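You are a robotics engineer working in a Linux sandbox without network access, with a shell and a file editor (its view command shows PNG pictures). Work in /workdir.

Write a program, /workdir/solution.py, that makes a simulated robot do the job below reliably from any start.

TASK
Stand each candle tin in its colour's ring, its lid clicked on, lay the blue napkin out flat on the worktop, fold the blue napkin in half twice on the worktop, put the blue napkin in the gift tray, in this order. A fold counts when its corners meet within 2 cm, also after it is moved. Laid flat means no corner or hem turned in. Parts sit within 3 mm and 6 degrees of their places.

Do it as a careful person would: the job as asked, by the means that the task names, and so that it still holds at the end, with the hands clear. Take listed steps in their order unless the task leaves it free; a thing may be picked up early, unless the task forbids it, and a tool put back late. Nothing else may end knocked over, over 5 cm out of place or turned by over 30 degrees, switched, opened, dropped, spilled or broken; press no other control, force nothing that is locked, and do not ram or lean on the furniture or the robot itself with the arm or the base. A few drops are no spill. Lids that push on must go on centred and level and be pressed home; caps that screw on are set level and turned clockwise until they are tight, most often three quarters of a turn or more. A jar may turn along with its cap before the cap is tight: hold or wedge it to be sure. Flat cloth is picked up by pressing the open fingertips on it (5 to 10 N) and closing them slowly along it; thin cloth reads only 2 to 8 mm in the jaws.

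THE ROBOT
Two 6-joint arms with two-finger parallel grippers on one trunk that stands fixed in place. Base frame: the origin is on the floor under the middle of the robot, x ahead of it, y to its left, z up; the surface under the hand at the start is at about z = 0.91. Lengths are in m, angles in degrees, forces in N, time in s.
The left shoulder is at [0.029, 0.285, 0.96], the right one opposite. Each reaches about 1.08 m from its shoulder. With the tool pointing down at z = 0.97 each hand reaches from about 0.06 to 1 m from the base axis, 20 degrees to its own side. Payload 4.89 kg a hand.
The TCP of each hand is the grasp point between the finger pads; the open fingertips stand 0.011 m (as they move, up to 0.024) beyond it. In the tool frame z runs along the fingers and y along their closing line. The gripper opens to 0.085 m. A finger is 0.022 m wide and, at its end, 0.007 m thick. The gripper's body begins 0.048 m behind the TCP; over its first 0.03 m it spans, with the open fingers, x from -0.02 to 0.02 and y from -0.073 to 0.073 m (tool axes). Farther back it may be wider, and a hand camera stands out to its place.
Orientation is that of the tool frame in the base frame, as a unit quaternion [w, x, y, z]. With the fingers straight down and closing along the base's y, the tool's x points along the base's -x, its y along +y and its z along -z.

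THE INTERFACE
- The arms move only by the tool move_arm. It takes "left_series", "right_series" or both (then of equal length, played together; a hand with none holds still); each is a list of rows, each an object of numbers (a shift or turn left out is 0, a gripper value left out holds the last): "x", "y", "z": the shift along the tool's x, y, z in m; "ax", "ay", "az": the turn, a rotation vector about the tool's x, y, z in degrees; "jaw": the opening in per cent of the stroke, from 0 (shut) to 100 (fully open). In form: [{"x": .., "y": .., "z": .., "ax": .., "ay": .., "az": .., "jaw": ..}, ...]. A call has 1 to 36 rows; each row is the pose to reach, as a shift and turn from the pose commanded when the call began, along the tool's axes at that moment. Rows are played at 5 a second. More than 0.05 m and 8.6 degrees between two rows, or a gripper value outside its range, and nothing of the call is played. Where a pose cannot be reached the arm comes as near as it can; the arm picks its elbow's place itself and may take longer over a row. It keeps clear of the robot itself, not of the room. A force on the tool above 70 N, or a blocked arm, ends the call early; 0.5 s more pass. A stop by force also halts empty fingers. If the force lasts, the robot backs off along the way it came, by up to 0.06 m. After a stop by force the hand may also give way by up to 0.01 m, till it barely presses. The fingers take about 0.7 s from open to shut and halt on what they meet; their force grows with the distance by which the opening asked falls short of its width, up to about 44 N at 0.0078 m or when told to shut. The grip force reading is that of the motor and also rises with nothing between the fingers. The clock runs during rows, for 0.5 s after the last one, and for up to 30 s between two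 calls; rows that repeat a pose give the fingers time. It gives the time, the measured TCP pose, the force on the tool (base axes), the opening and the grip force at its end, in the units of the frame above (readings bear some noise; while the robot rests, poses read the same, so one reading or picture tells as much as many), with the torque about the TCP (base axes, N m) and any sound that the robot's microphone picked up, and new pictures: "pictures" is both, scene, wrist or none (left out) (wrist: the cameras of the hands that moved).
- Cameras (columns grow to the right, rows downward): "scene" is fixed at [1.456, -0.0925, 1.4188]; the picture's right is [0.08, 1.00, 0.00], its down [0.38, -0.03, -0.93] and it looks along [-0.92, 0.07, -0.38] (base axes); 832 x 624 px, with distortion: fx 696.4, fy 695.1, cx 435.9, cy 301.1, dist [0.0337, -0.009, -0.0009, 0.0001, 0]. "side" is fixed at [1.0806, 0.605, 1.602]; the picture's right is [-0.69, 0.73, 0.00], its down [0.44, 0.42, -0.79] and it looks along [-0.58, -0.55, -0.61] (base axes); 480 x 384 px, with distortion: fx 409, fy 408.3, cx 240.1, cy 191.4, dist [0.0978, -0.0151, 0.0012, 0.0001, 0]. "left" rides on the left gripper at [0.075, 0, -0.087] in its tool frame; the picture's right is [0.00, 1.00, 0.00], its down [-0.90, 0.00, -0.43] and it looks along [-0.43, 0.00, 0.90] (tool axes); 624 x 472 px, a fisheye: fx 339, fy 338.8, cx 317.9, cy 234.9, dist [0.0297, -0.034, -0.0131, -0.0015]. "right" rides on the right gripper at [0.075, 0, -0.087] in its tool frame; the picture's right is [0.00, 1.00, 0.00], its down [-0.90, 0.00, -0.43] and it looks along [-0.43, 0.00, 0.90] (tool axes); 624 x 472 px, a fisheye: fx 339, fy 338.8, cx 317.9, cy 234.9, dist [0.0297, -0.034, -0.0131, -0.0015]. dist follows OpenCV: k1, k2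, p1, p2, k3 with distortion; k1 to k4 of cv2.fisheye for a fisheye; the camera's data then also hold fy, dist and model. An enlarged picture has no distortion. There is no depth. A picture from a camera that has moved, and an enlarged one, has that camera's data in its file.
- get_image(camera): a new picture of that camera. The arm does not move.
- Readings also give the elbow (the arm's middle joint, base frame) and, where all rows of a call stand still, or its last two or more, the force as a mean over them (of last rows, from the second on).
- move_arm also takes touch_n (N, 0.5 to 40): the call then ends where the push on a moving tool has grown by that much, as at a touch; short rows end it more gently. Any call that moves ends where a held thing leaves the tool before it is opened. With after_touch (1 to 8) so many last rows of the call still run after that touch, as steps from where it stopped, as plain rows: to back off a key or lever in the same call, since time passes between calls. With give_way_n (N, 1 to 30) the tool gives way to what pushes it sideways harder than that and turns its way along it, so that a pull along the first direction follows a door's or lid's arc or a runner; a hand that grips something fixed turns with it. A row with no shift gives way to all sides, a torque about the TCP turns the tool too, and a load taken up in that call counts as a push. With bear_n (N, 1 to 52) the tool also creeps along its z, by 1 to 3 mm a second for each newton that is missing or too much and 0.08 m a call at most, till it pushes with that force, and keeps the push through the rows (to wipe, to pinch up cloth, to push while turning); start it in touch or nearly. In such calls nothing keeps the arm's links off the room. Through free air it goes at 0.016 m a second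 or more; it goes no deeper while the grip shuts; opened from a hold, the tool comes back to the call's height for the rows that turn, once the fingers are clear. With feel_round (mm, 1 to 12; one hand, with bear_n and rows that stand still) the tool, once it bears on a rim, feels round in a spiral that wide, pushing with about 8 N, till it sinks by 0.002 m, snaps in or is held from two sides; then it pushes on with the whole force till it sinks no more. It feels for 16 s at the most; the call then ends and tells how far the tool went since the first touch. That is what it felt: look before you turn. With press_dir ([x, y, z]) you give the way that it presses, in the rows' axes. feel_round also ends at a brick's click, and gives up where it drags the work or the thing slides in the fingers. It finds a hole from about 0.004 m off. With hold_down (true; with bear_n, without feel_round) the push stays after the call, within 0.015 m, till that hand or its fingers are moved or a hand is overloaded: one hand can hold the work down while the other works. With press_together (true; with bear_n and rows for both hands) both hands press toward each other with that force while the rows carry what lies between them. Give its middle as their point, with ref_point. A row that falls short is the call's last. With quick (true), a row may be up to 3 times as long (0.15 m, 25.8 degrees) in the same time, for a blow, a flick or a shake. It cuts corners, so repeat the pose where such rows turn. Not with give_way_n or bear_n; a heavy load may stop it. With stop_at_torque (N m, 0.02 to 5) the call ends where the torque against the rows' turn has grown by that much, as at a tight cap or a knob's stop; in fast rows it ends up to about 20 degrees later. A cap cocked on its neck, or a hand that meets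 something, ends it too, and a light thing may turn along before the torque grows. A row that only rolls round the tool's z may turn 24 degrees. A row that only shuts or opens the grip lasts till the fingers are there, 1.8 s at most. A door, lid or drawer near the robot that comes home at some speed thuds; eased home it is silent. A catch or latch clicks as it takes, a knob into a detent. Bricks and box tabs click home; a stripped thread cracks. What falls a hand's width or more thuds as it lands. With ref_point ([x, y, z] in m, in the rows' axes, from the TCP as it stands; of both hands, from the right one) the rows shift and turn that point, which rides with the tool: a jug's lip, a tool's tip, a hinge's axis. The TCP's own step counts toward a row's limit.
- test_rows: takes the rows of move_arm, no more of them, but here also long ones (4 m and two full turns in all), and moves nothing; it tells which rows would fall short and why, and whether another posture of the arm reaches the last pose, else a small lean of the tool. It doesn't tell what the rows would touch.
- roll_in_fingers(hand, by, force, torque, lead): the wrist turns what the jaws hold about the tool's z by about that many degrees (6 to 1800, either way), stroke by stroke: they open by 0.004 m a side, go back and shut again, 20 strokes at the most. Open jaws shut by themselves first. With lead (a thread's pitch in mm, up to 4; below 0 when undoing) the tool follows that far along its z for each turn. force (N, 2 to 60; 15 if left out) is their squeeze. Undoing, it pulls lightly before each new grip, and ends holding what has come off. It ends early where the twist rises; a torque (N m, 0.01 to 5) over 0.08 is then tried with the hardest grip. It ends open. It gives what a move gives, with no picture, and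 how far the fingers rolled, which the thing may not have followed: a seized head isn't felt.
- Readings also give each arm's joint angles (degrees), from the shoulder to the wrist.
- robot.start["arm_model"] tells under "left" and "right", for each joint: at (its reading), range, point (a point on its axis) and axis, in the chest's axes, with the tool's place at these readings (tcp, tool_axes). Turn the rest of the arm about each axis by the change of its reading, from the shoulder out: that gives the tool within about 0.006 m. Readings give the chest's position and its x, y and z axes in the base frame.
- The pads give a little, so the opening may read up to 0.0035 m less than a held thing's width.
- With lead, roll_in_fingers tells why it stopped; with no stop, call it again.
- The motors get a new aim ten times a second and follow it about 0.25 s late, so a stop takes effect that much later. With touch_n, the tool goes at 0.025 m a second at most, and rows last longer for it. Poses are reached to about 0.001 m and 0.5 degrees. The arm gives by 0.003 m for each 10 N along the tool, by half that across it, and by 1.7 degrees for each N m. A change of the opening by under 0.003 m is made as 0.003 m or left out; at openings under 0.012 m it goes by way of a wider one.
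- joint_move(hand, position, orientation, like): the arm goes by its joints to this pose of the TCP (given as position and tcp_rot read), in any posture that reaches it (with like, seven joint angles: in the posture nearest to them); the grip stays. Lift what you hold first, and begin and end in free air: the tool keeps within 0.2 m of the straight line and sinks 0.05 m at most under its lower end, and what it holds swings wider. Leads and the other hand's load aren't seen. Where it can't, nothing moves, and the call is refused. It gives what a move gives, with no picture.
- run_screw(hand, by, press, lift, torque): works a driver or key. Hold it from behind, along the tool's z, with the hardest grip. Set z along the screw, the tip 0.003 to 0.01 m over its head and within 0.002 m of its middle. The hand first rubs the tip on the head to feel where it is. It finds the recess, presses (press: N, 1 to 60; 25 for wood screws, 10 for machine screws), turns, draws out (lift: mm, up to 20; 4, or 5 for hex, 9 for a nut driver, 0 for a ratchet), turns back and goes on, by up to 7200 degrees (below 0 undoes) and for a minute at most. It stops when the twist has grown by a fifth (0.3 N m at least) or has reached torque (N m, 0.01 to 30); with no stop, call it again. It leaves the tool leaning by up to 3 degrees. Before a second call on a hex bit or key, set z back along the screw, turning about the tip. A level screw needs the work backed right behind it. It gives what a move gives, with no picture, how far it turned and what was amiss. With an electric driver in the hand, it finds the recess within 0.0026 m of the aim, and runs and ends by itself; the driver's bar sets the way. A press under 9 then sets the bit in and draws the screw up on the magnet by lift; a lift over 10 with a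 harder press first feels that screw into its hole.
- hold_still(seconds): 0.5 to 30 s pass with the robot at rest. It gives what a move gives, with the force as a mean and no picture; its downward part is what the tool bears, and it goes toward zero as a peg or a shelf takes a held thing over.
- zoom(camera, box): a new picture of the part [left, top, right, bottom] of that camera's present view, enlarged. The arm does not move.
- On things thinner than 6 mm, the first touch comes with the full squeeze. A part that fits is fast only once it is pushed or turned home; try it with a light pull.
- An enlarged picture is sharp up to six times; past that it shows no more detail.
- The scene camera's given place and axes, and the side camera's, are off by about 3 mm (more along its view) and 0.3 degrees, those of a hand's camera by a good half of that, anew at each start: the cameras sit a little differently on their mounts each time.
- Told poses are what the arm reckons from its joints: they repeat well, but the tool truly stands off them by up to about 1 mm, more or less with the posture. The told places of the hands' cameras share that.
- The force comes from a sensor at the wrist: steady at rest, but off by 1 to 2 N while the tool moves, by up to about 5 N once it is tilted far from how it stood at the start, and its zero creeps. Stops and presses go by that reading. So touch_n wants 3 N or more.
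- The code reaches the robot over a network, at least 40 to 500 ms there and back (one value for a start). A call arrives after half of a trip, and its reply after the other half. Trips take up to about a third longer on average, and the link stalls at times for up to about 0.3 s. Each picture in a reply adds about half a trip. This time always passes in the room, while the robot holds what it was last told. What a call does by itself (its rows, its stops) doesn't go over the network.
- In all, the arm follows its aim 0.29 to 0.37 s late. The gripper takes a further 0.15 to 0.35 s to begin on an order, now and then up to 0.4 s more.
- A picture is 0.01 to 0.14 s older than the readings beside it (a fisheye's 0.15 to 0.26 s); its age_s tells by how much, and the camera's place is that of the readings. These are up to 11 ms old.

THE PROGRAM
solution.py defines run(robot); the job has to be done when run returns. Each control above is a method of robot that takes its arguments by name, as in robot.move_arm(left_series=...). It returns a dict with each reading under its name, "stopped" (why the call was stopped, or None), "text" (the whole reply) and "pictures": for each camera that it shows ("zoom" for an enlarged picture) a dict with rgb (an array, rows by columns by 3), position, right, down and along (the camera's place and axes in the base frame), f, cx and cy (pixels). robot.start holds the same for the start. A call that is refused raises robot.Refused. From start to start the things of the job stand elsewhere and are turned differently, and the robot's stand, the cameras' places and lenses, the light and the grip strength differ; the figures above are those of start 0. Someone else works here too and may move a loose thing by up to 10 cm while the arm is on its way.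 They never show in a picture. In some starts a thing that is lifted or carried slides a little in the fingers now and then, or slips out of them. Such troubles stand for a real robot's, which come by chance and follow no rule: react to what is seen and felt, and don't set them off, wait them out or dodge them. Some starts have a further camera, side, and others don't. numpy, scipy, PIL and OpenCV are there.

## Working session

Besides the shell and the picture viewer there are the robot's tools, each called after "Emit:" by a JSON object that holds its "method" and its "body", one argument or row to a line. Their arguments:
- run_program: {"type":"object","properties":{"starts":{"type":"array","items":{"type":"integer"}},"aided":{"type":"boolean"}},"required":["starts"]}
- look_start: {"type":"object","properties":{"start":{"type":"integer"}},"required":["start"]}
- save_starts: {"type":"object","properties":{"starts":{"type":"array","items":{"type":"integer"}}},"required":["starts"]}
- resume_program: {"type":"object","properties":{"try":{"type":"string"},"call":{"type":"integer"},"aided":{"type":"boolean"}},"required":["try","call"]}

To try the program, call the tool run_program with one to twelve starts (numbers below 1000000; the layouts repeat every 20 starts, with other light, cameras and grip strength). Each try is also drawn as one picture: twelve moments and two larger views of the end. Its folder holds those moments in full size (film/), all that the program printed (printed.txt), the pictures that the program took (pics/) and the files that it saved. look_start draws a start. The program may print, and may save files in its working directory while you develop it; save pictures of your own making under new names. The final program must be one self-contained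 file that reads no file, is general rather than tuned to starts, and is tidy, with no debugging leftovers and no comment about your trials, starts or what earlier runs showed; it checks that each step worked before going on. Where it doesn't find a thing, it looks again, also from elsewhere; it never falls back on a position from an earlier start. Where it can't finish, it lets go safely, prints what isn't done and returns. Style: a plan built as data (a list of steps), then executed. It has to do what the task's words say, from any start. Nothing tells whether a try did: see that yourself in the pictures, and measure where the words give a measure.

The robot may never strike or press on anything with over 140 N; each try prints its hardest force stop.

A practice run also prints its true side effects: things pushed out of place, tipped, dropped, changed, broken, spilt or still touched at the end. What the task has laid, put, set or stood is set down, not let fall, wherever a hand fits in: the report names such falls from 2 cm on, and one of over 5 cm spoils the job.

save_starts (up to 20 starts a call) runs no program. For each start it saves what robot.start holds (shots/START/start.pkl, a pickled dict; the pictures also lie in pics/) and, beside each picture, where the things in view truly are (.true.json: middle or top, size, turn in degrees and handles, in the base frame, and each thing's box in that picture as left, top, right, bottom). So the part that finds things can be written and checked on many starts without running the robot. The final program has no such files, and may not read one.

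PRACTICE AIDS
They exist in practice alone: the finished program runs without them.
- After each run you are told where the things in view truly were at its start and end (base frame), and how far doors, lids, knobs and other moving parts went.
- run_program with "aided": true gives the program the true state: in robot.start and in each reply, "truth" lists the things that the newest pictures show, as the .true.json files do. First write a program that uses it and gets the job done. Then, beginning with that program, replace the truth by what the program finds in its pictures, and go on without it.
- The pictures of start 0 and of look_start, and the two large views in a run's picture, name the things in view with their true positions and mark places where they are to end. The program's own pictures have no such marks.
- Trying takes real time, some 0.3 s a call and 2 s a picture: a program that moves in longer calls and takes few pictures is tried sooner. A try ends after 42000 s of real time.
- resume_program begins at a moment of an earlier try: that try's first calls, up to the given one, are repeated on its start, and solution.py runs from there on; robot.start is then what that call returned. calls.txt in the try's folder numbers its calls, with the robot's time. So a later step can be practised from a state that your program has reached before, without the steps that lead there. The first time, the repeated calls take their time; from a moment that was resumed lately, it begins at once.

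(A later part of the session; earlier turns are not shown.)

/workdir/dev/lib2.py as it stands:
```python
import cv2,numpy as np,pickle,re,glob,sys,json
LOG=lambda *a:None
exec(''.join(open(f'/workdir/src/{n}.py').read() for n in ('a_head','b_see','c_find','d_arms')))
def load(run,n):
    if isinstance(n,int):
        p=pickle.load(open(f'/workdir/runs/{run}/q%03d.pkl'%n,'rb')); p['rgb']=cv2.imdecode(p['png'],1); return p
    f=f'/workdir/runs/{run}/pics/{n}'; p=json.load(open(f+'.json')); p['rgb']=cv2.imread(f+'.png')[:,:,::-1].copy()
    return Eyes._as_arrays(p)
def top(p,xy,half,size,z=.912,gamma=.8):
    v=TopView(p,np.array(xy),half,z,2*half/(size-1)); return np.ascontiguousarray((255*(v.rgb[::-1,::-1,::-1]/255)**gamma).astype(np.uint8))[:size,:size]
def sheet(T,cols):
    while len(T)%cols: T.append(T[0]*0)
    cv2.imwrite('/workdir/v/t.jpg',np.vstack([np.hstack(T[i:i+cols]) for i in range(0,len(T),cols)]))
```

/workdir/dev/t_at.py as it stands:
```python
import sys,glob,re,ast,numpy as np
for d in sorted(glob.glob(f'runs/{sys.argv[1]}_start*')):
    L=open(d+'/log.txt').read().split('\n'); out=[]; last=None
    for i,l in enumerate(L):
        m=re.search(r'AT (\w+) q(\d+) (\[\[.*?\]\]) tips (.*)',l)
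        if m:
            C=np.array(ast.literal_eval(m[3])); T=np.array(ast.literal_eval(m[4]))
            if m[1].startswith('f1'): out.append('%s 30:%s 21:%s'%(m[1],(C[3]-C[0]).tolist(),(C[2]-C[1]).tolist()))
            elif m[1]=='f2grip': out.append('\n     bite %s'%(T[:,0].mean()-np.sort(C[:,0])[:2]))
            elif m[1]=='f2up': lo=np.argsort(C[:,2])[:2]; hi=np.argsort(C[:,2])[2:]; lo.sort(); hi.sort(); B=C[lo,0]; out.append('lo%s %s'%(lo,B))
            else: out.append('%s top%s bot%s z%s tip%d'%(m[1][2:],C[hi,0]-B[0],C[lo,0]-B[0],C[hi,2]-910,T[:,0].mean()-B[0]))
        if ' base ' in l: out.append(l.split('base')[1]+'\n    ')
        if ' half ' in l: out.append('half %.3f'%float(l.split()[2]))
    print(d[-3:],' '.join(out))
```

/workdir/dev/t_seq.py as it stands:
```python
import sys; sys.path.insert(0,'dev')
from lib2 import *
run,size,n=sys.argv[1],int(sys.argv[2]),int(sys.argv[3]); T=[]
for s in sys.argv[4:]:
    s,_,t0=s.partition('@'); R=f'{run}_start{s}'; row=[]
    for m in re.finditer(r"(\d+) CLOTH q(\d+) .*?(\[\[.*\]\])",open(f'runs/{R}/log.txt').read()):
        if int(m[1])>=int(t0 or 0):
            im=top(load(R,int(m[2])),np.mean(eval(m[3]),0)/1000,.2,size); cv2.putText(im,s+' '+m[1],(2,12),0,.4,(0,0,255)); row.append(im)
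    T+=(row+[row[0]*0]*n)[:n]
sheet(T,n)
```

```bash
cd /workdir && cut -c1-220 runs/040_start420/log.txt | tail -60; python dev/t_seq.py 040 170 9 420@119 423@146 428@139 429@121
```

```text
18   fit q4 ring [0.5581 0.5733 0.9214] [ 0.1 -1.7 -1.6] 0.0 0.28
18   fit q4 ring [0.6537 0.5005 0.9218] [-0.3 -0.5 -1.2] 0.0 0.32
18   fit q4 ring [0.6536 0.5738 0.9213] [-0.4 -1.2 -1.7] 0.0 0.28
22 done: the gift tray found
24   discs q6 pale(0.53,-0.18)[0.05,-0.10] teal(0.53,-0.46)[-0.52,-0.12] orange(0.68,-0.12)[0.39,-0.76] pale(0.67,-0.40)[0.18,-0.25] pink(0.50,-0.34)[0.47,-0.08] purple(0.70,-0.26)[0.42,0.44] pale(0.58,-0.37)[0.16,-0.20]
28   fit q7 tin [ 0.505  -0.334   0.9454] [0.6 0.2 1.4] 0.0 0.56
35   fit q8 tin [ 0.504  -0.3345  0.9452] [-0.4 -0.3  1.2] 0.0 0.55
35 done: the right camera calibrated
39 CLOTH q9 ['lay_flat'] sides [225 155 121 155] bulge 61 area 0.266 turn 12 blunt 15 [[517, 189], [546, -34], [692, 19], [664, 137]]
39   TRUE [[638, 116, 911], [683, 31, 911], [551, -25, 911], [522, 183, 911]] open 0.3 top 0.969 d [ 96 134 143 166 210 221]
39 hem {'left': (array([0.52770471, 0.15990328]), -108.9997932383794), 'right': (array([ 0.5511502 , -0.00546556]), 138.04151265936193)}
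51 held [(0.0019, 26.7, [-0.3, 0.3, -0.6]), (0.0019, 27.0, [0.1, -0.2, -0.2])]
56 held [(0.0019, 26.7, [0.4, -0.2, 0.5]), (0.0019, 26.1, [0.9, 0.2, 1.2])]
60 held [(0.0019, 26.9, [0.0, -2.4, 0.7]), (0.0019, 26.9, [0.3, 2.5, 1.5])]
60 half 0.1311794236686502
65 held [(0.0019, 26.1, [0.6, -0.9, -0.1]), (0.0019, 26.0, [0.4, 1.0, -0.1])]
71 CLOTH q10 ['lay_flat'] sides [287 264 277 268] bulge 11 area 0.867 turn 0 blunt 4 [[450, 208], [451, -79], [714, -70], [718, 208]]
71   TRUE [[719, 215, 911], [717, -70, 911], [452, -75, 883], [454, 214, 884]] open 0.89 top 0.916 d [266 267 285 289 388 395]
86 CLOTH q11 ['lay_flat'] sides [289 288 276 287] bulge 6 area 0.971 turn 0 blunt 4 [[486, 206], [487, -83], [775, -69], [773, 207]]
86   TRUE [[776, 216, 911], [778, -71, 911], [484, -80, 911], [482, 213, 911]] open 0.98 top 0.917 d [287 293 294 294 410 416]
86 done: the napkin laid out flat
99 held [(0.0019, 26.7, [-0.2, 0.1, 0.4]), (0.0019, 25.3, [0.2, -0.1, -0.1])]
102 held [(0.0019, 26.8, [-0.3, -1.4, -0.4]), (0.0019, 25.4, [-0.1, 1.6, -0.2])]
102 half 0.13461818987732932 True 0.18315196 0.059132338
107 held [(0.0019, 26.5, [-2.3, 0.2, 0.1]), (0.0019, 25.7, [2.3, 0.4, -0.2])]
107 AT f1hang q12 [[742, -103, 947], [454, -115, 947], [448, -95, 950], [741, -100, 951]] tips [[730, -96, 1079], [458, -95, 1079]]
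111 held [(0.0019, 26.9, [-0.6, -1.3, -1.4]), (0.0019, 25.5, [-0.8, 1.3, 1.4])]
111 AT f1held q13 [[739, -7, 914], [450, -7, 916], [446, -2, 908], [739, -5, 913]] tips [[727, 126, 921], [457, 125, 922]]
119 CLOTH q14 ['fold_once'] sides [142 287 138 283] bulge 5 area 0.476 turn -1 blunt 5 [[449, 142], [447, 0], [734, -1], [732, 137]]
119   TRUE [[739, -7, 914], [451, -5, 915], [447, 0, 907], [739, -5, 913]] open 0.5 top 0.918 d [  2  10 288 288 292 292]
119 near end [0.015  0.0148] True
119 trouble with "the napkin folded once": forced
123 CLOTH q15 ['lay_flat'] sides [142 287 141 283] bulge 4 area 0.478 turn -1 blunt 5 [[450, 141], [446, -1], [734, -3], [733, 138]]
123   TRUE [[739, -7, 914], [451, -5, 915], [447, 0, 907], [739, -5, 913]] open 0.5 top 0.918 d [  2  10 288 288 292 292]
138 CLOTH q16 ['lay_flat'] sides [140 287 141 287] bulge 4 area 0.477 turn 0 blunt 4 [[515, 138], [516, -2], [803, -3], [802, 138]]
138   TRUE [[809, -7, 913], [520, -6, 917], [516, -1, 916], [808, -5, 912]] open 0.5 top 0.917 d [  2   6 288 289 292 293]
138 hem {'left': (array([0.53267685, 0.03961108]), -3.173154451404244), 'right': (array([0.78880593, 0.03592158]), 183.57990760283434)}
153 held [(0.0019, 26.7, [-0.2, -0.4, 0.2]), (0.0029, 26.7, [-0.4, 0.2, 0.5])]
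159 held [(0.0019, 27.0, [-0.1, -0.4, 0.0]), (0.0029, 26.8, [0.8, 0.8, 1.4])]
160 held [(0.0019, 26.9, [0.2, -1.1, 0.7]), (0.0029, 26.9, [1.1, 2.2, 1.9])]
160 half 0.1297163702831806
165 held [(0.0019, 26.9, [0.3, -1.5, -0.2]), (0.0029, 26.8, [1.2, 0.6, 3.0])]
171 CLOTH q17 ['lay_flat'] sides [291  79 262  94] bulge 82 area 0.426 turn 0 blunt 6 [[495, 206], [503, -85], [581, -79], [586, 183]]
171   TRUE [[523, -92, 911], [537, 197, 911], [626, 81, 911], [516, -106, 911]] open 0.45 top 0.94 d [ 16 146 201 217 289 304]
171 hem {'left': (array([0.50750694, 0.1875241 ]), -87.7369890470035), 'right': (array([ 0.51224131, -0.07628674]), 93.68268922412793)}
188 held [(0.0053, 5.1, [-0.2, -1.4, 0.1]), (0.0031, 26.9, [-0.1, 1.3, 1.0])]
192 held [(0.0053, 4.3, [0.4, -0.8, 0.4]), (0.0031, 26.0, [0.5, 1.0, 1.1])]
193 held [(0.0048, 2.5, [-0.1, -0.2, 0.7]), (0.0031, 27.2, [0.7, 1.1, 2.2])]
193 half 0.13598570844137348
198 held [(0.0029, 27.6, [0.4, -0.4, 0.4]), (0.0031, 26.9, [0.4, 0.2, 1.9])]
212 trouble with "the napkin laid out flat": the napkin is not to be seen
223 trouble with "the napkin laid out flat": the napkin is not to be seen
234 trouble with "the napkin laid out flat": the napkin is not to be seen
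246 trouble with "the napkin laid out flat": the napkin is not to be seen
258 trouble with "the napkin laid out flat": the napkin is not to be seen
261 NOT DONE: the napkin laid out flat
261 NOT DONE: the napkin folded once
261 NOT DONE: the napkin folded twice
261 NOT DONE: the napkin put in the tray
261 cal {'left': array([ 0.00052494,  0.00172485, -0.00394884]), 'right': array([-0.00026259, -0.00051114,  0.00131459])} edge 0.462 tray [0.606 0.538] 0.0 real 671
```

View /workdir/v/t.jpg

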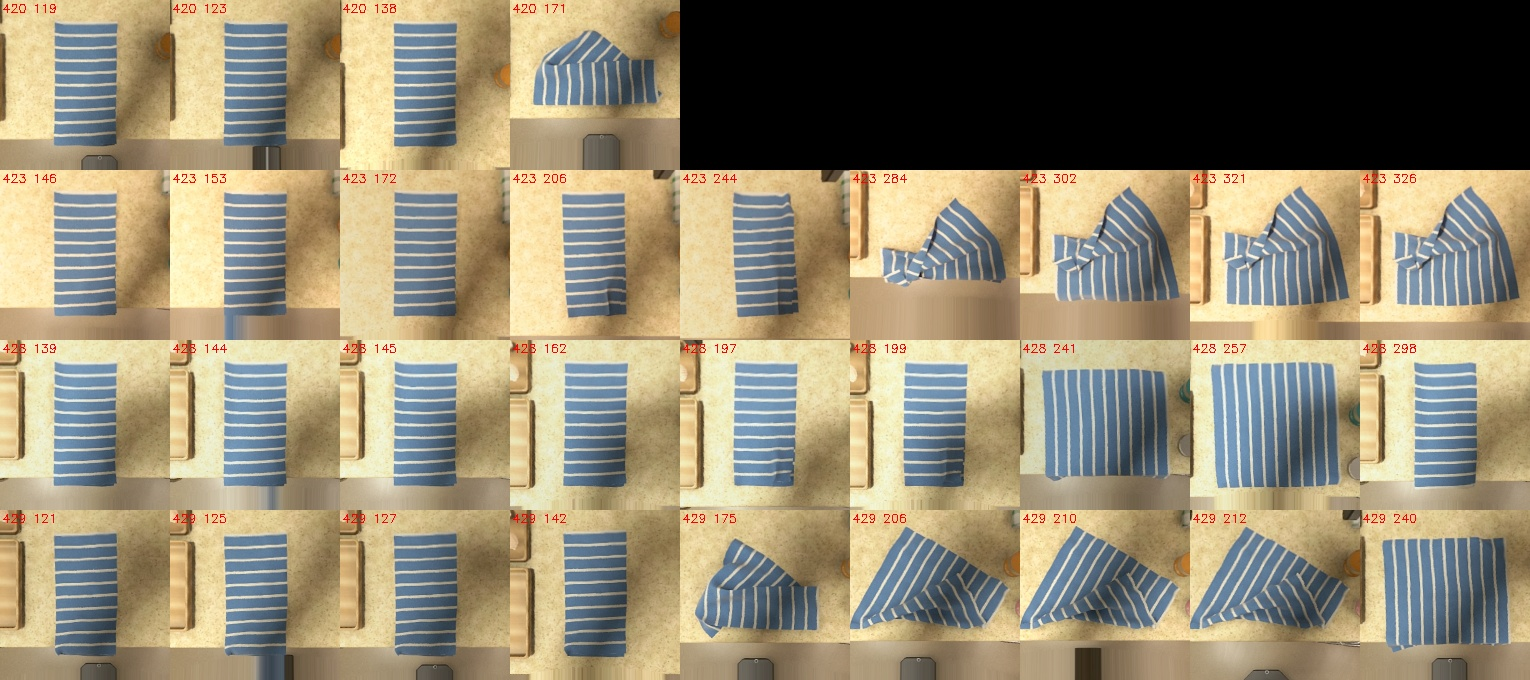

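```bash
cd /workdir && for s in 423 428 429; do echo == $s; grep -v 'TRUE\| AT \|  fit\|discs' runs/040_start$s/log.txt | awk '$1>=120' | cut -c1-150 | head -70; done
```

```text
== 423
120 held [(0.0019, 29.7, [0.2, 0.0, -0.3]), (0.0019, 29.1, [0.0, 0.3, -0.2])]
124 held [(0.0019, 29.5, [0.8, -1.8, -1.2]), (0.0019, 29.8, [-0.2, 2.4, 0.2])]
124 half 0.13453544084243763 True 0.16167909 0.086835146
129 held [(0.0019, 29.4, [-2.6, -0.4, -0.1]), (0.0019, 30.0, [3.3, 0.0, 0.3])]
134 held [(0.0019, 29.5, [0.1, 0.9, 2.1]), (0.0019, 30.2, [-2.0, -0.6, -0.6])]
146 CLOTH q14 ['fold_once'] sides [138 282 139 285] bulge 4 area 0.470 turn 0 blunt 2 [[494, 139], [495, 0], [777, -2], [778, 137]]
146 near end [0.0179 0.0188] True
146 trouble with "the napkin folded once": forced
153 CLOTH q15 ['lay_flat'] sides [139 281 139 286] bulge 4 area 0.468 turn -0 blunt 2 [[493, 139], [496, 0], [777, -3], [779, 137]]
172 CLOTH q16 ['lay_flat'] sides [138 286 141 285] bulge 5 area 0.471 turn -0 blunt 2 [[562, 141], [560, 4], [846, -3], [847, 137]]
172 hem {'left': (array([0.5745122 , 0.04228735]), -1.1812036537777288), 'right': (array([0.83418447, 0.03786513]), 181.50166122081805)}
191 held [(0.0019, 30.0, [0.1, -0.5, -0.3]), (0.0, 24.4, [-0.2, 0.0, 0.9])]
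191 trouble with "the napkin laid out flat": the fingers did not take the cloth
206 CLOTH q17 ['lay_flat'] sides [132 284 140 286] bulge 4 area 0.463 turn 1 blunt 2 [[558, 132], [563, 1], [847, 5], [843, 145]]
206 hem {'left': (array([0.83307985, 0.01931351]), -176.8548829488796), 'right': (array([0.57636302, 0.01551692]), 1.2967389965640734)}
229   TEXT ['left', 'right'] {} stopped in row 3 (right hand): the held thing left the tool; the commanded pose is now the measured one
229 held [(0.0019, 29.6, [0.0, -0.3, 1.0]), (0.0, 24.2, [0.1, -0.4, 0.0])]
229 trouble with "the napkin laid out flat": the fingers did not take the cloth
244 CLOTH q18 ['lay_flat'] sides [138 274 127 284] bulge 7 area 0.452 turn 3 blunt 2 [[564, 130], [575, -8], [848, 13], [847, 140]]
244 hem {'left': (array([0.83559445, 0.0339654 ]), -168.1604318263858), 'right': (array([0.58411586, 0.01479803]), 9.487797320953973)}
263 held [(0.0023, 30.0, [-0.1, 0.5, 0.2]), (0.0019, 30.0, [0.2, 0.0, 0.2])]
269 held [(0.0019, 29.9, [0.8, -1.2, -0.4]), (0.0019, 30.3, [0.2, 0.2, -0.2])]
271 held [(0.0019, 30.4, [1.6, -1.7, -0.4]), (0.0019, 29.9, [0.0, 1.3, -0.1])]
271 half 0.13112667887783233
276 held [(0.0019, 29.8, [1.2, 0.2, 2.2]), (0.0019, 29.6, [0.4, 0.6, 0.2])]
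284 CLOTH q19 ['lay_flat'] sides [278 183 238  78] bulge 46 area 0.370 turn 5 blunt 16 [[502, 260], [509, -18], [669, 71], [574, 289]]
302 CLOTH q20 ['lay_flat'] sides [289 293 209 152] bulge 53 area 0.595 turn 5 blunt 8 [[495, 265], [501, -24], [766, 101], [646, 272]]
321 CLOTH q21 ['lay_flat'] sides [287 290 206 164] bulge 52 area 0.639 turn 7 blunt 6 [[556, 268], [569, -19], [833, 101], [719, 272]]
321 trouble with "the napkin laid out flat": it does not lie flat yet
326 CLOTH q22 ['lay_flat'] sides [287 290 206 165] bulge 52 area 0.642 turn 8 blunt 7 [[555, 269], [569, -18], [834, 101], [720, 273]]
326 hem {'left': (array([0.56813503, 0.25616106]), -87.21270305583019), 'right': (array([ 0.57969791, -0.0029751 ]), 99.10485797501646)}
352 held [(0.0019, 29.9, [0.2, 0.5, -0.5]), (0.0015, 30.0, [0.3, 0.0, 0.2])]
356 held [(0.0019, 29.8, [0.6, -0.9, -1.0]), (0.0015, 30.0, [0.6, 0.5, -0.5])]
358 held [(0.0019, 30.1, [0.9, -1.4, -0.7]), (0.0015, 29.9, [0.1, 1.2, 0.0])]
358 half 0.13103508225361213
364 held [(0.0019, 29.8, [1.4, 0.7, -0.6]), (0.0015, 29.9, [0.5, 0.0, -0.1])]
371 CLOTH q23 ['lay_flat'] sides [286 255 291 196] bulge 51 area 0.852 turn 1 blunt 9 [[496, 255], [507, -31], [762, -29], [692, 253]]
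391 CLOTH q24 ['lay_flat'] sides [284 283 288 228] bulge 34 area 0.930 turn -16 blunt 5 [[626, 305], [545, 33], [818, -42], [846, 244]]
391 trouble with "the napkin laid out flat": it does not lie flat yet
397 CLOTH q25 ['lay_flat'] sides [284 287 287 235] bulge 30 area 0.933 turn -16 blunt 3 [[626, 305], [541, 33], [818, -43], [852, 242]]
397 hem {'left': (array([0.6331313 , 0.29157603]), -101.5401069285637), 'right': (array([0.55664744, 0.04123953]), 64.68261088681687)}
422 held [(0.0019, 29.8, [0.0, -0.4, -0.5]), (0.0015, 29.8, [0.9, 1.3, 1.1])]
427 held [(0.0019, 29.6, [1.0, 0.0, -2.5]), (0.0015, 30.0, [0.2, -0.4, -0.3])]
428 held [(0.0019, 29.8, [1.8, -2.3, -0.6]), (0.0015, 30.2, [0.1, 1.5, 0.0])]
428 half 0.1339339497102621
434 held [(0.0019, 30.3, [0.3, 0.0, -0.4]), (0.0015, 30.0, [0.4, 0.6, 1.2])]
442 CLOTH q26 ['lay_flat'] sides [284 246 284 221] bulge 21 area 0.814 turn -1 blunt 14 [[510, 252], [507, -32], [752, -34], [731, 250]]
460 CLOTH q27 ['lay_flat'] sides [282 286 284 248] bulge 30 area 0.953 turn -6 blunt 3 [[567, 271], [538, -9], [823, -37], [814, 247]]
460 trouble with "the napkin laid out flat": it does not lie flat yet
465 NOT DONE: the napkin laid out flat
465 NOT DONE: the napkin folded once
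465 NOT DONE: the napkin folded twice
465 NOT DONE: the napkin put in the tray
465 cal {'left': array([-3.07495183e-05, -2.24525269e-03, -1.21854557e-03]), 'right': array([-0.00246568, -0.00104329,  0.00213621])} edge 0.510999999
== 428
120 held [(0.002, 42.4, [-0.3, -2.5, 0.2]), (0.002, 42.7, [-0.3, 2.4, 0.0])]
120 half 0.13608571917340026 True 0.10626015 0.035942078
125 held [(0.002, 43.2, [-4.3, 0.5, -0.9]), (0.002, 42.3, [4.5, -0.1, -0.3])]
130 held [(0.002, 42.7, [-0.3, 0.9, -2.2]), (0.002, 42.8, [-0.4, -0.5, -0.6])]
139 CLOTH q14 ['fold_once'] sides [142 287 141 284] bulge 5 area 0.483 turn -1 blunt 4 [[543, 137], [540, -5], [827, -9], [827, 133]]
139 near end [0.017  0.0188] True
139 trouble with "the napkin folded once": forced
144 CLOTH q15 ['lay_flat'] sides [145 287 141 284] bulge 5 area 0.485 turn -1 blunt 5 [[543, 138], [541, -7], [828, -8], [827, 133]]
145 CLOTH q16 ['lay_flat'] sides [142 288 140 286] bulge 5 area 0.483 turn -1 blunt 4 [[542, 137], [540, -5], [828, -8], [827, 133]]
162 CLOTH q17 ['lay_flat'] sides [141 290 141 287] bulge 4 area 0.484 turn -1 blunt 4 [[610, 138], [606, -3], [896, -8], [897, 133]]
162 hem {'left': (array([0.62126773, 0.04009239]), -1.7718826251627746), 'right': (array([0.88421193, 0.02979488]), 181.75313900890953)}
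184   TEXT ['left', 'right'] {} stopped in row 3 (right hand): the held thing left the tool; the commanded pose is now the measured one
184 held [(0.0015, 42.4, [-0.3, 0.2, -0.1]), (0.0, 34.7, [0.3, 1.0, 0.2])]
184 trouble with "the napkin laid out flat": the fingers did not take the cloth
197 CLOTH q18 ['lay_flat'] sides [135 288 142 286] bulge 4 area 0.482 turn -2 blunt 3 [[611, 132], [608, -3], [896, -13], [897, 129]]
199 CLOTH q19 ['lay_flat'] sides [133 289 142 286] bulge 4 area 0.480 turn -2 blunt 3 [[612, 131], [608, -2], [897, -13], [898, 129]]
199 hem {'left': (array([0.62319943, 0.01302124]), -1.2013148995085174), 'right': (array([0.88468289, 0.00295074]), 182.95771245651446)}
222 held [(0.0015, 42.6, [0.0, 0.5, 2.5]), (0.002, 43.5, [0.6, 0.6, 2.8])]
227 held [(0.0015, 43.0, [-1.3, -0.9, -0.9]), (0.0015, 42.5, [0.0, 0.8, -0.7])]
228 held [(0.0015, 42.6, [-1.0, -2.2, -0.2]), (0.0015, 42.4, [-0.3, 2.1, -0.4])]
228 half 0.13430471640169675
234 held [(0.0015, 42.8, [0.4, 0.0, -0.1]), (0.0015, 42.6, [0.7, 0.3, 0.3])]
241 CLOTH q20 ['lay_flat'] sides [287 244 286 256] bulge 9 area 0.842 turn 2 blunt 8 [[547, 154], [556, -133], [800, -124], [803, 162]]
257 CLOTH q21 ['lay_flat'] sides [288 281 288 292] bulge 5 area 0.982 turn 2 blunt 5 [[582, 151], [593, -137], [873, -123], [874, 164]]
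257 done: the napkin laid out flat
276 held [(0.002, 42.6, [-0.5, 0.1, -0.4]), (0.002, 42.5, [0.0, 0.3, -0.1])]
280 held [(0.002, 43.1, [-0.8, -2.3, 0.0]), (0.002, 42.6, [-0.1, 2.5, -0.5])]
280 half 0.13530017107844056 False 0.010082275 0.27914974
284 held [(0.002, 42.8, [-5.0, 0.1, -1.1]), (0.002, 42.7, [4.6, 0.4, -1.0])]
289 held [(0.002, 42.8, [-0.8, 0.7, -2.0]), (0.002, 42.8, [-0.7, -0.5, -0.4])]
298 CLOTH q24 ['fold_once'] sides [140 286 142 287] bulge 5 area 0.483 turn 0 blunt 4 [[547, 135], [552, -5], [838, -8], [833, 133]]
298 near end [0.0194 0.0141] False
298 done: the napkin folded once
298 near end [0.0194 0.0141] False
318 held [(0.002, 42.2, [0.1, -1.2, 0.2]), (0.0024, 13.0, [0.0, 0.8, 0.9])]
323 held [(0.002, 42.8, [-0.5, -0.5, -1.0]), (0.0024, 12.2, [0.5, 1.0, 0.2])]
329 held [(0.002, 42.9, [0.2, 2.1, -1.0]), (0.0024, 12.6, [0.5, 0.6, -0.1])]
333 base [-0.0121  0.0165] -3.1 0.5 [0.5469 0.0365] bite 0.0198 edge 0.559
337 held [(0.002, 42.8, [0.0, -0.8, -1.8]), (0.0024, 13.4, [-0.5, 0.9, 0.4])]
349 CLOTH q31 ['fold_again'] sides [144 129 147 158] bulge 12 area 0.235 turn -3 blunt 11 [[536, 109], [552, -34], [681, -46], [694, 101]]
349 near end [0.0232 0.0066] True
364 CLOTH q32 ['fold_again'] sides [144 121 146 146] bulge 15 area 0.241 turn -6 blunt 1 [[552, 113], [559, -31], [678, -48], [697, 97]]
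364 near end [0.0065 0.0001] True
364 trouble with "the napkin folded twice": it does not lie neatly folded at the edge
369 CLOTH q33 ['lay_flat'] sides [145 118 147 146] bulge 14 area 0.239 turn -6 blunt 2 [[552, 114], [561, -31], [678, -48], [698, 98]]
371 CLOTH q34 ['lay_flat'] sides [144 121 147 146] bulge 14 area 0.241 turn -6 blunt 2 [[552, 113], [559, -31], [678, -48], [697, 98]]
388 CLOTH q35 ['lay_flat'] sides [144 121 147 145] bulge 14 area 0.241 turn -6 blunt 2 [[620, 113], [626, -31], [746, -49], [765, 98]]
388 hem {'left': (array([ 0.63222157, -0.02010404]), -2.4928791604500873), 'right': (array([ 0.73502201, -0.03474944]), 176.99978050933217)}
409 held [(0.0056, 4.6, [-0.1, -0.5, 2.2]), (0.002, 42.7, [-0.1, 0.7, 0.3])]
415 held [(0.002, 42.7, [-0.4, -1.0, -1.4]), (0.002, 42.6, [0.8, 0.8, -0.1])]
416 held [(0.002, 43.0, [-0.7, -1.3, -1.0]), (0.002, 42.5, [0.9, 2.2, 0.1])]
416 half 0.0537543374484339
422 held [(0.002, 43.1, [1.8, 0.6, 7.3]), (0.002, 42.7, [0.4, 0.9, 1.4])]
429 CLOTH q36 ['lay_flat'] sides [138 142 143 137] bulge 8 area 0.231 turn 5 blunt 13 [[595, 73], [594, -64], [735, -55], [732, 88]]
429 trouble with "the napkin laid out flat": it does not lie flat yet
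434 CLOTH q37 ['lay_flat'] sides [137 140 143 136] bulge 8 area 0.230 turn 5 blunt 12 [[596, 73], [595, -64], [735, -56], [731, 87]]
434 hem {'left': (array([0.72041272, 0.07290792]), -80.20585437449812), 'right': (array([ 0.72546481, -0.04347429]), 92.86022698180713)}
452 held [(0.0015, 38.3, [-0.5, 0.1, -0.6]), (0.008, 11.3, [0.9, 0.8, 0.4])]
456 held [(0.0015, 39.0, [-0.6, -1.0, -1.1]), (0.0015, 41.1, [0.9, 1.1, 0.0])]
458 held [(0.002, 38.8, [-0.7, -2.2, -0.6]), (0.0015, 42.0, [0.3, 3.7, -0.4])]
458 half 0.056567352551839326
463   SHORT right [ 6.11e-01 -5.10e-02  9.40e-01  9.00e+01  1.20e+01 -0.00e+00] [ 0.002  0.002  0.004 -0.163  0.339 -0.829] [2.8 0.6 8.9]
463 held [(0.002, 39.5, [0.1, 0.2, 0.9]), (0.0015, 41.6, [2.8, 0.6, 8.9])]
470 CLOTH q38 ['lay_flat'] sides [138 156 212 141] bulge 49 area 0.332 turn 7 blunt 8 [[603, 77], [605, -61], [750, -118], [743, 94]]
470 trouble with "the napkin laid out flat": it does not lie flat yet
474 CLOTH q39 ['lay_flat'] sides [134 158 211 140] bulge 49 area 0.331 turn 6 blunt 6 [[604, 77], [605, -57], [751, -117], [743, 94]]
474 hem {'left': (array([0.61247749, 0.06749567]), -87.67084436546004), 'right': (array([ 0.72575118, -0.12056852]), 143.48008121218749)}
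489 held [(0.0024, 16.9, [-0.2, 0.2, -0.6]), (0.002, 42.7, [0.6, 0.6, 0.3])]
494 held [(0.0024, 17.0, [-0.8, -1.2, -1.4]), (0.002, 42.3, [-0.1, 1.4, -0.2])]
496 held [(0.0024, 16.6, [-1.0, -2.3, -0.9]), (0.002, 43.1, [0.0, 2.1, -0.2])]
== 429
121 CLOTH q14 ['fold_once'] sides [141 288 141 276] bulge 5 area 0.471 turn 0 blunt 4 [[446, 137], [441, -4], [729, -5], [722, 136]]
121 near end [0.0229 0.0185] True
121 trouble with "the napkin folded once": forced
125 CLOTH q15 ['lay_flat'] sides [140 285 143 274] bulge 7 area 0.469 turn 0 blunt 3 [[448, 138], [444, -2], [729, -6], [722, 137]]
127 CLOTH q16 ['lay_flat'] sides [141 288 142 274] bulge 6 area 0.471 turn 0 blunt 4 [[447, 137], [441, -4], [729, -5], [721, 137]]
142 CLOTH q17 ['lay_flat'] sides [141 294 142 286] bulge 5 area 0.483 turn 0 blunt 7 [[506, 136], [503, -5], [797, -6], [792, 136]]
142 hem {'left': (array([0.51777979, 0.0400125 ]), -1.5285818605670585), 'right': (array([0.78399879, 0.03481387]), 181.85107152584936)}
157 held [(0.0018, 26.6, [-0.2, -0.2, 0.3]), (0.0024, 25.7, [-0.5, -0.9, 0.4])]
162 held [(0.0018, 27.2, [-0.6, 1.0, 1.0]), (0.0024, 25.3, [-0.7, 0.3, -1.4])]
164 held [(0.0018, 26.9, [-0.5, -0.5, 0.8]), (0.0024, 24.6, [-0.9, 2.2, -0.7])]
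164 half 0.13467567028951358
168 held [(0.0018, 26.5, [0.0, -0.6, 0.7]), (0.0024, 25.0, [-0.8, 0.0, 0.5])]
175 CLOTH q18 ['lay_flat'] sides [291  72 246 196] bulge 51 area 0.475 turn -29 blunt 8 [[531, 151], [492, -137], [565, -134], [708, 66]]
175 hem {'left': (array([0.68953197, 0.05211002]), -113.44104016860985), 'right': (array([ 0.58163022, -0.1213573 ]), 86.80476739971672)}
188 held [(0.0021, 26.7, [-0.5, -0.6, -0.6]), (0.0021, 27.1, [-0.4, -0.6, 0.2])]
192 held [(0.0021, 26.5, [-1.0, 0.7, 2.0]), (0.0021, 27.2, [-0.6, 0.7, -0.8])]
195 held [(0.0021, 26.8, [-0.3, 0.9, 0.9]), (0.0021, 26.6, [-0.6, 0.3, -0.3])]
195 half 0.14341537425036394
200 held [(0.0021, 26.6, [1.2, -0.6, 0.8]), (0.0021, 26.6, [0.0, -0.3, -0.1])]
206 CLOTH q19 ['lay_flat'] sides [330 122 279 292] bulge 37 area 0.610 turn -29 blunt 25 [[476, 186], [487, -143], [592, -206], [727, 38]]
206 trouble with "the napkin laid out flat": it does not lie flat yet
210 CLOTH q20 ['lay_flat'] sides [330 122 279 294] bulge 38 area 0.613 turn -29 blunt 26 [[474, 187], [486, -143], [590, -206], [727, 38]]
212 CLOTH q21 ['lay_flat'] sides [330 120 279 290] bulge 36 area 0.606 turn -29 blunt 24 [[476, 186], [488, -144], [591, -206], [726, 38]]
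212 hem {'left': (array([0.71421532, 0.03187339]), -121.30395641771344), 'right': (array([ 0.58406281, -0.18528365]), 53.701071281042694)}
224 held [(0.0021, 25.6, [-0.1, -0.5, 0.1]), (0.0021, 4.5, [-0.6, 0.1, -0.5])]
227 held [(0.0021, 25.5, [-0.8, 0.5, 1.6]), (0.0021, 4.9, [-0.6, 0.5, -1.6])]
228 held [(0.0021, 25.4, [-0.5, 1.1, 1.7]), (0.0021, 4.1, [-0.6, 0.7, -0.5])]
228 half 0.1308125029309791
234 held [(0.0021, 25.7, [0.2, 0.1, 0.3]), (0.0021, 4.1, [-0.8, -0.6, -0.1])]
240 CLOTH q22 ['lay_flat'] sides [288 242 282 263] bulge 16 area 0.837 turn 2 blunt 15 [[438, 159], [455, -129], [697, -116], [701, 166]]
254 CLOTH q23 ['lay_flat'] sides [286 282 284 289] bulge 7 area 0.981 turn 1 blunt 4 [[490, 152], [492, -134], [773, -126], [778, 158]]
254 done: the napkin laid out flat
274 held [(0.0021, 26.8, [0.2, -0.3, 0.0]), (0.0021, 25.2, [-0.4, -0.2, -0.3])]
277 held [(0.0021, 26.6, [-0.6, -1.5, 0.5]), (0.0021, 25.4, [-0.8, 0.6, -0.4])]
277 half 0.1362676885895421 False 0.0030643046 0.25285825
282 held [(0.0021, 26.8, [0.2, -0.3, 0.3]), (0.0021, 25.3, [0.1, 0.2, -0.9])]
286 held [(0.0021, 26.8, [0.3, -0.9, 1.7]), (0.0021, 24.3, [-0.4, -0.4, 0.4])]
294 CLOTH q26 ['fold_once'] sides [140 287 141 287] bulge 4 area 0.484 turn 0 blunt 3 [[450, 136], [456, -4], [743, -4], [737, 136]]
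294 near end [0.0166 0.011 ] False
294 done: the napkin folded once
294 near end [0.0166 0.011 ] False
312 held [(0.0021, 26.5, [0.5, 5.5, 5.9]), (0.0024, 5.2, [-0.5, 1.6, -2.6])]
317 held [(0.0021, 26.4, [0.5, 1.4, 1.2]), (0.0024, 5.8, [-0.3, 0.7, -1.2])]
323 held [(0.0021, 26.7, [-0.1, -1.6, 0.0]), (0.0024, 5.1, [-0.5, -0.7, -0.6])]
326 base [-0.0107  0.0122] -4.6 2.0 [0.4493 0.0322] bite 0.0152 edge 0.46
330 held [(0.0021, 27.0, [0.6, 5.0, 6.4]), (0.0024, 5.3, [-0.6, 2.0, -2.6])]
341 CLOTH q33 ['fold_again'] sides [147 136 148 145] bulge 4 area 0.247 turn -4 blunt 1 [[454, 105], [449, -42], [585, -54], [598, 94]]
341 near end [0.0064 0.0109] True
354 CLOTH q34 ['fold_again'] sides [147 136 146 142] bulge 3 area 0.244 turn -2 blunt 1 [[446, 104], [447, -43], [583, -49], [588, 97]]
354 near end [0.0141 0.0135] True
354 done: the napkin folded twice
358 near end [0.0141 0.0135] True
373 held [(0.0032, 27.0, [1.0, 5.0, 7.6]), (0.0035, 27.0, [-6.8, 2.7, -0.3])]
379 held [(0.0032, 26.9, [-0.2, 2.7, 4.3]), (0.0032, 27.0, [-0.5, 3.5, -2.3])]
384 held [(0.0032, 26.8, [1.0, 1.7, 3.6]), (0.0032, 26.9, [-0.1, 2.3, -1.2])]
394 CLOTH q36 ['put_in_tray'] sides [147 136 152 146] bulge 3 area 0.250 turn -2 blunt 2 [[529, 387], [528, 240], [663, 231], [675, 382]]
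394 done: the napkin put in the tray
394 cal {'left': array([-0.000665  , -0.00036654, -0.00330889]), 'right': array([-0.00171026,  0.00136414,  0.00148138])} edge 0.46 tray [0.604 0.488]
```

```bash
cd /workdir && cat dev/ed.py; for s in 427 447 467 487 431 451 438 425 429; do echo -n "$s "; grep '  TRUE' runs/040_start$s/log.txt | tail -1 | cut -c1-170; done; python dev/t_at.py 040 | head -60
```

```text
def sub(path, *pairs):
    s=open(path).read()
    for a,b in pairs:
        assert s.count(a)==1,(path,a,s.count(a))
        s=s.replace(a,b)
    open(path,'w').write(s)
def between(path, start, end, new):
    s=open(path).read(); i=s.index(start); j=s.index(end,i) if end else len(s)
    open(path,'w').write(s[:i]+new+s[j:])
427 262   TRUE [[529, 291, 916], [536, 286, 920], [533, 290, 919], [530, 293, 917]] open 0.26 top 0.931 d [ 2  5  5  5  9 10]
447 324   TRUE [[524, 295, 916], [532, 292, 923], [530, 295, 922], [529, 298, 917]] open 0.26 top 0.929 d [ 4  6  6  8  9 11]
467 292   TRUE [[526, 291, 916], [531, 287, 922], [526, 291, 921], [528, 292, 917]] open 0.25 top 0.931 d [2 5 5 6 8 9]
487 241   TRUE [[532, 295, 916], [540, 288, 924], [533, 292, 921], [540, 295, 917]] open 0.27 top 0.937 d [ 6  8  9  9 10 13]
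431 309   TRUE [[428, 148, 916], [439, 141, 923], [433, 146, 922], [433, 147, 916]] open 0.27 top 0.932 d [ 5  6  8  8 11 15]
451 279   TRUE [[426, 139, 916], [437, 139, 920], [428, 145, 921], [429, 139, 917]] open 0.27 top 0.932 d [ 3  7  8  9 11 12]
438 213   TRUE [[475, 346, 916], [483, 339, 921], [475, 343, 921], [479, 345, 916]] open 0.26 top 0.932 d [ 4  6  7  9  9 12]
425 245   TRUE [[634, 192, 917], [632, 189, 919], [626, 191, 919], [637, 190, 917]] open 0.25 top 0.932 d [ 4  4  5  6  8 11]
429 394   TRUE [[519, 242, 920], [517, 244, 919], [517, 243, 917], [522, 241, 923]] open 0.26 top 0.929 d [2 3 4 4 7 8]
420 half 0.131 half 0.135 f1hang 30:[-1, 3, 4] 21:[-6, 20, 3] f1held 30:[0, 2, -1] 21:[-4, 5, -8] half 0.130 half 0.136
423 half 0.129 half 0.135 f1hang 30:[-3, 5, 4] 21:[-7, 12, 3] f1held 30:[0, 4, -2] 21:[-5, 3, -5] half 0.131 half 0.131 half 0.134
425 half 0.132 half 0.135 f1hang 30:[-4, 3, 1] 21:[-7, 6, 5] f1held 30:[-1, 3, -2] 21:[-6, 4, -4] 
     bite [14. 10.] lo[0 3] [547 552]  [-0.009   0.0029] 0.0 1.4 [0.551  0.0229] bite 0.0163 edge 0.56
     held top[8 5] bot[ 9 15] z[18 19] tip20 open top[6 3] bot[ 9 15] z[19 21] tip20 out top[ 3 -2] bot[ 9 15] z[2 0] tip-20
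427 half 0.113 half 0.133 half 0.136 f1hang 30:[-6, 2, 3] 21:[-3, 9, 4] f1held 30:[-1, 4, -2] 21:[-1, 4, -2] 
     bite [9. 8.] lo[0 3] [443 445]  [-0.0162  0.0087] -3.7 0.8 [0.4458 0.0287] bite 0.0171 edge 0.462
     held top[7 6] bot[-1  1] z[17 17] tip19 open top[4 3] bot[0 1] z[21 21] tip19 out top[ 2 -1] bot[0 1] z[2 0] tip-22
428 half 0.129 half 0.136 f1hang 30:[-8, 4, 0] 21:[-9, 14, 7] f1held 30:[-4, 3, -2] 21:[-6, 7, -5] half 0.134 half 0.135 f1hang 30:[8, 0, 3] 21:[6, -16, 6] f1held 30:[6, -1, 3] 21:[6, -3, 0] 
     bite [10.5  6.5] lo[1 2] [542 538]  [-0.0121  0.0165] -3.1 0.5 [0.5469 0.0365] bite 0.0198 edge 0.559
     held top[12 14] bot[ 3 -4] z[17 16] tip25 open top[ 6 11] bot[ 2 -4] z[18 17] tip24 out top[0 8] bot[ 2 -4] z[4 6] tip-20 half 0.054 half 0.057 half 0.126
429 half 0.128 half 0.133 f1hang 30:[-3, 7, 4] 21:[-10, 17, 3] f1held 30:[-5, 0, -1] 21:[-7, 5, -6] half 0.135 half 0.143 half 0.131 half 0.136 f1hang 30:[3, -19, -2] 21:[1, -14, -1] f1held 30:[0, -4, 3] 21:[1, 0, 1] 
     bite [11.  9.] lo[1 2] [442 443]  [-0.0107  0.0122] -4.6 2.0 [0.4493 0.0322] bite 0.0152 edge 0.46
     held top[6 6] bot[1 1] z[18 18] tip22 open top[2 3] bot[0 1] z[17 18] tip22 out top[0 2] bot[-1  1] z[4 8] tip-18
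431 half 0.115 half 0.130 half 0.135 f1hang 30:[-1, 3, 7] 21:[-8, 18, 5] f1held 30:[-2, 1, -1] 21:[-6, 5, -19] 
     bite [12.5 10.5] lo[0 3] [347 353]  [-0.0119 -0.0122] 2.2 1.0 [ 0.3501 -0.0212] bite 0.0164 edge 0.362
     held top[10  9] bot[0 6] z[19 19] tip19 open top[12  8] bot[0 6] z[23 24] tip19 out top[8 2] bot[0 6] z[7 6] tip-22
438 half 0.130 half 0.135 f1hang 30:[-2, 2, 6] 21:[-8, 15, 2] f1held 30:[0, 3, -2] 21:[-6, 4, -6] 
     bite [17.5 13.5] lo[0 3] [395 400]  [-0.0117  0.0029] -0.8 0.8 [0.4003 0.0229] bite 0.0183 edge 0.412
     held top[9 5] bot[0 5] z[19 21] tip23 open top[7 2] bot[0 5] z[19 21] tip24 out top[ 5 -3] bot[0 5] z[3 2] tip-20
447 half 0.114 half 0.128 half 0.134 f1hang 30:[-16, -1, 10] 21:[-5, 16, 5] f1held 30:[-12, 20, 6] 21:[-3, 6, -4] 
     bite [11. 11.] lo[0 3] [443 457]  [-0.0144  0.001 ] -0.9 1.9 [0.4466 0.021 ] bite 0.0189 edge 0.461
     held top[8 7] bot[ 1 10] z[18 18] tip22 open top[8 7] bot[2 9] z[21 21] tip22 out top[6 3] bot[3 9] z[10  6] tip-21
451 half 0.128 half 0.135 f1hang 30:[-1, 1, 3] 21:[-9, 25, -1] f1held 30:[-2, 3, 0] 21:[-6, 8, -10] 
     bite [14.5 10.5] lo[0 3] [347 352]  [-0.0135 -0.0147] 5.6 0.8 [ 0.3465 -0.0237] bite 0.0181 edge 0.36
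     held top[13  9] bot[0 5] z[19 20] tip17 open top[12  7] bot[0 4] z[20 23] tip18 out top[8 0] bot[0 4] z[7 4] tip-24
467 half 0.120 half 0.133 half 0.135 f1hang 30:[-4, 1, 3] 21:[-5, 13, 4] f1held 30:[-2, 3, -6] 21:[-2, 4, -2] 
     bite [11.5 10.5] lo[0 3] [443 447]  [-0.0165  0.0052] -2.0 0.5 [0.4455 0.0252] bite 0.0185 edge 0.462
     held top[7 6] bot[0 3] z[19 19] tip21 open top[4 2] bot[0 3] z[20 21] tip20 out top[ 2 -3] bot[0 3] z[7 4] tip-22
487 half 0.119 half 0.127 half 0.135 f1hang 30:[-25, 0, -1] 21:[-12, 19, 5] f1held 30:[-24, 7, -6] 21:[-9, 5, -6] 
     bite [15.  9.] lo[0 3] [451 471]  [-0.0041 -0.0038] 1.0 4.0 [0.4579 0.0162] bite 0.0137 edge 0.462
     held top[8 3] bot[ 1 12] z[17 20] tip21 open top[8 3] bot[ 1 14] z[23 25] tip21 out top[ 5 -3] bot[ 1 13] z[12  5] tip-18
```

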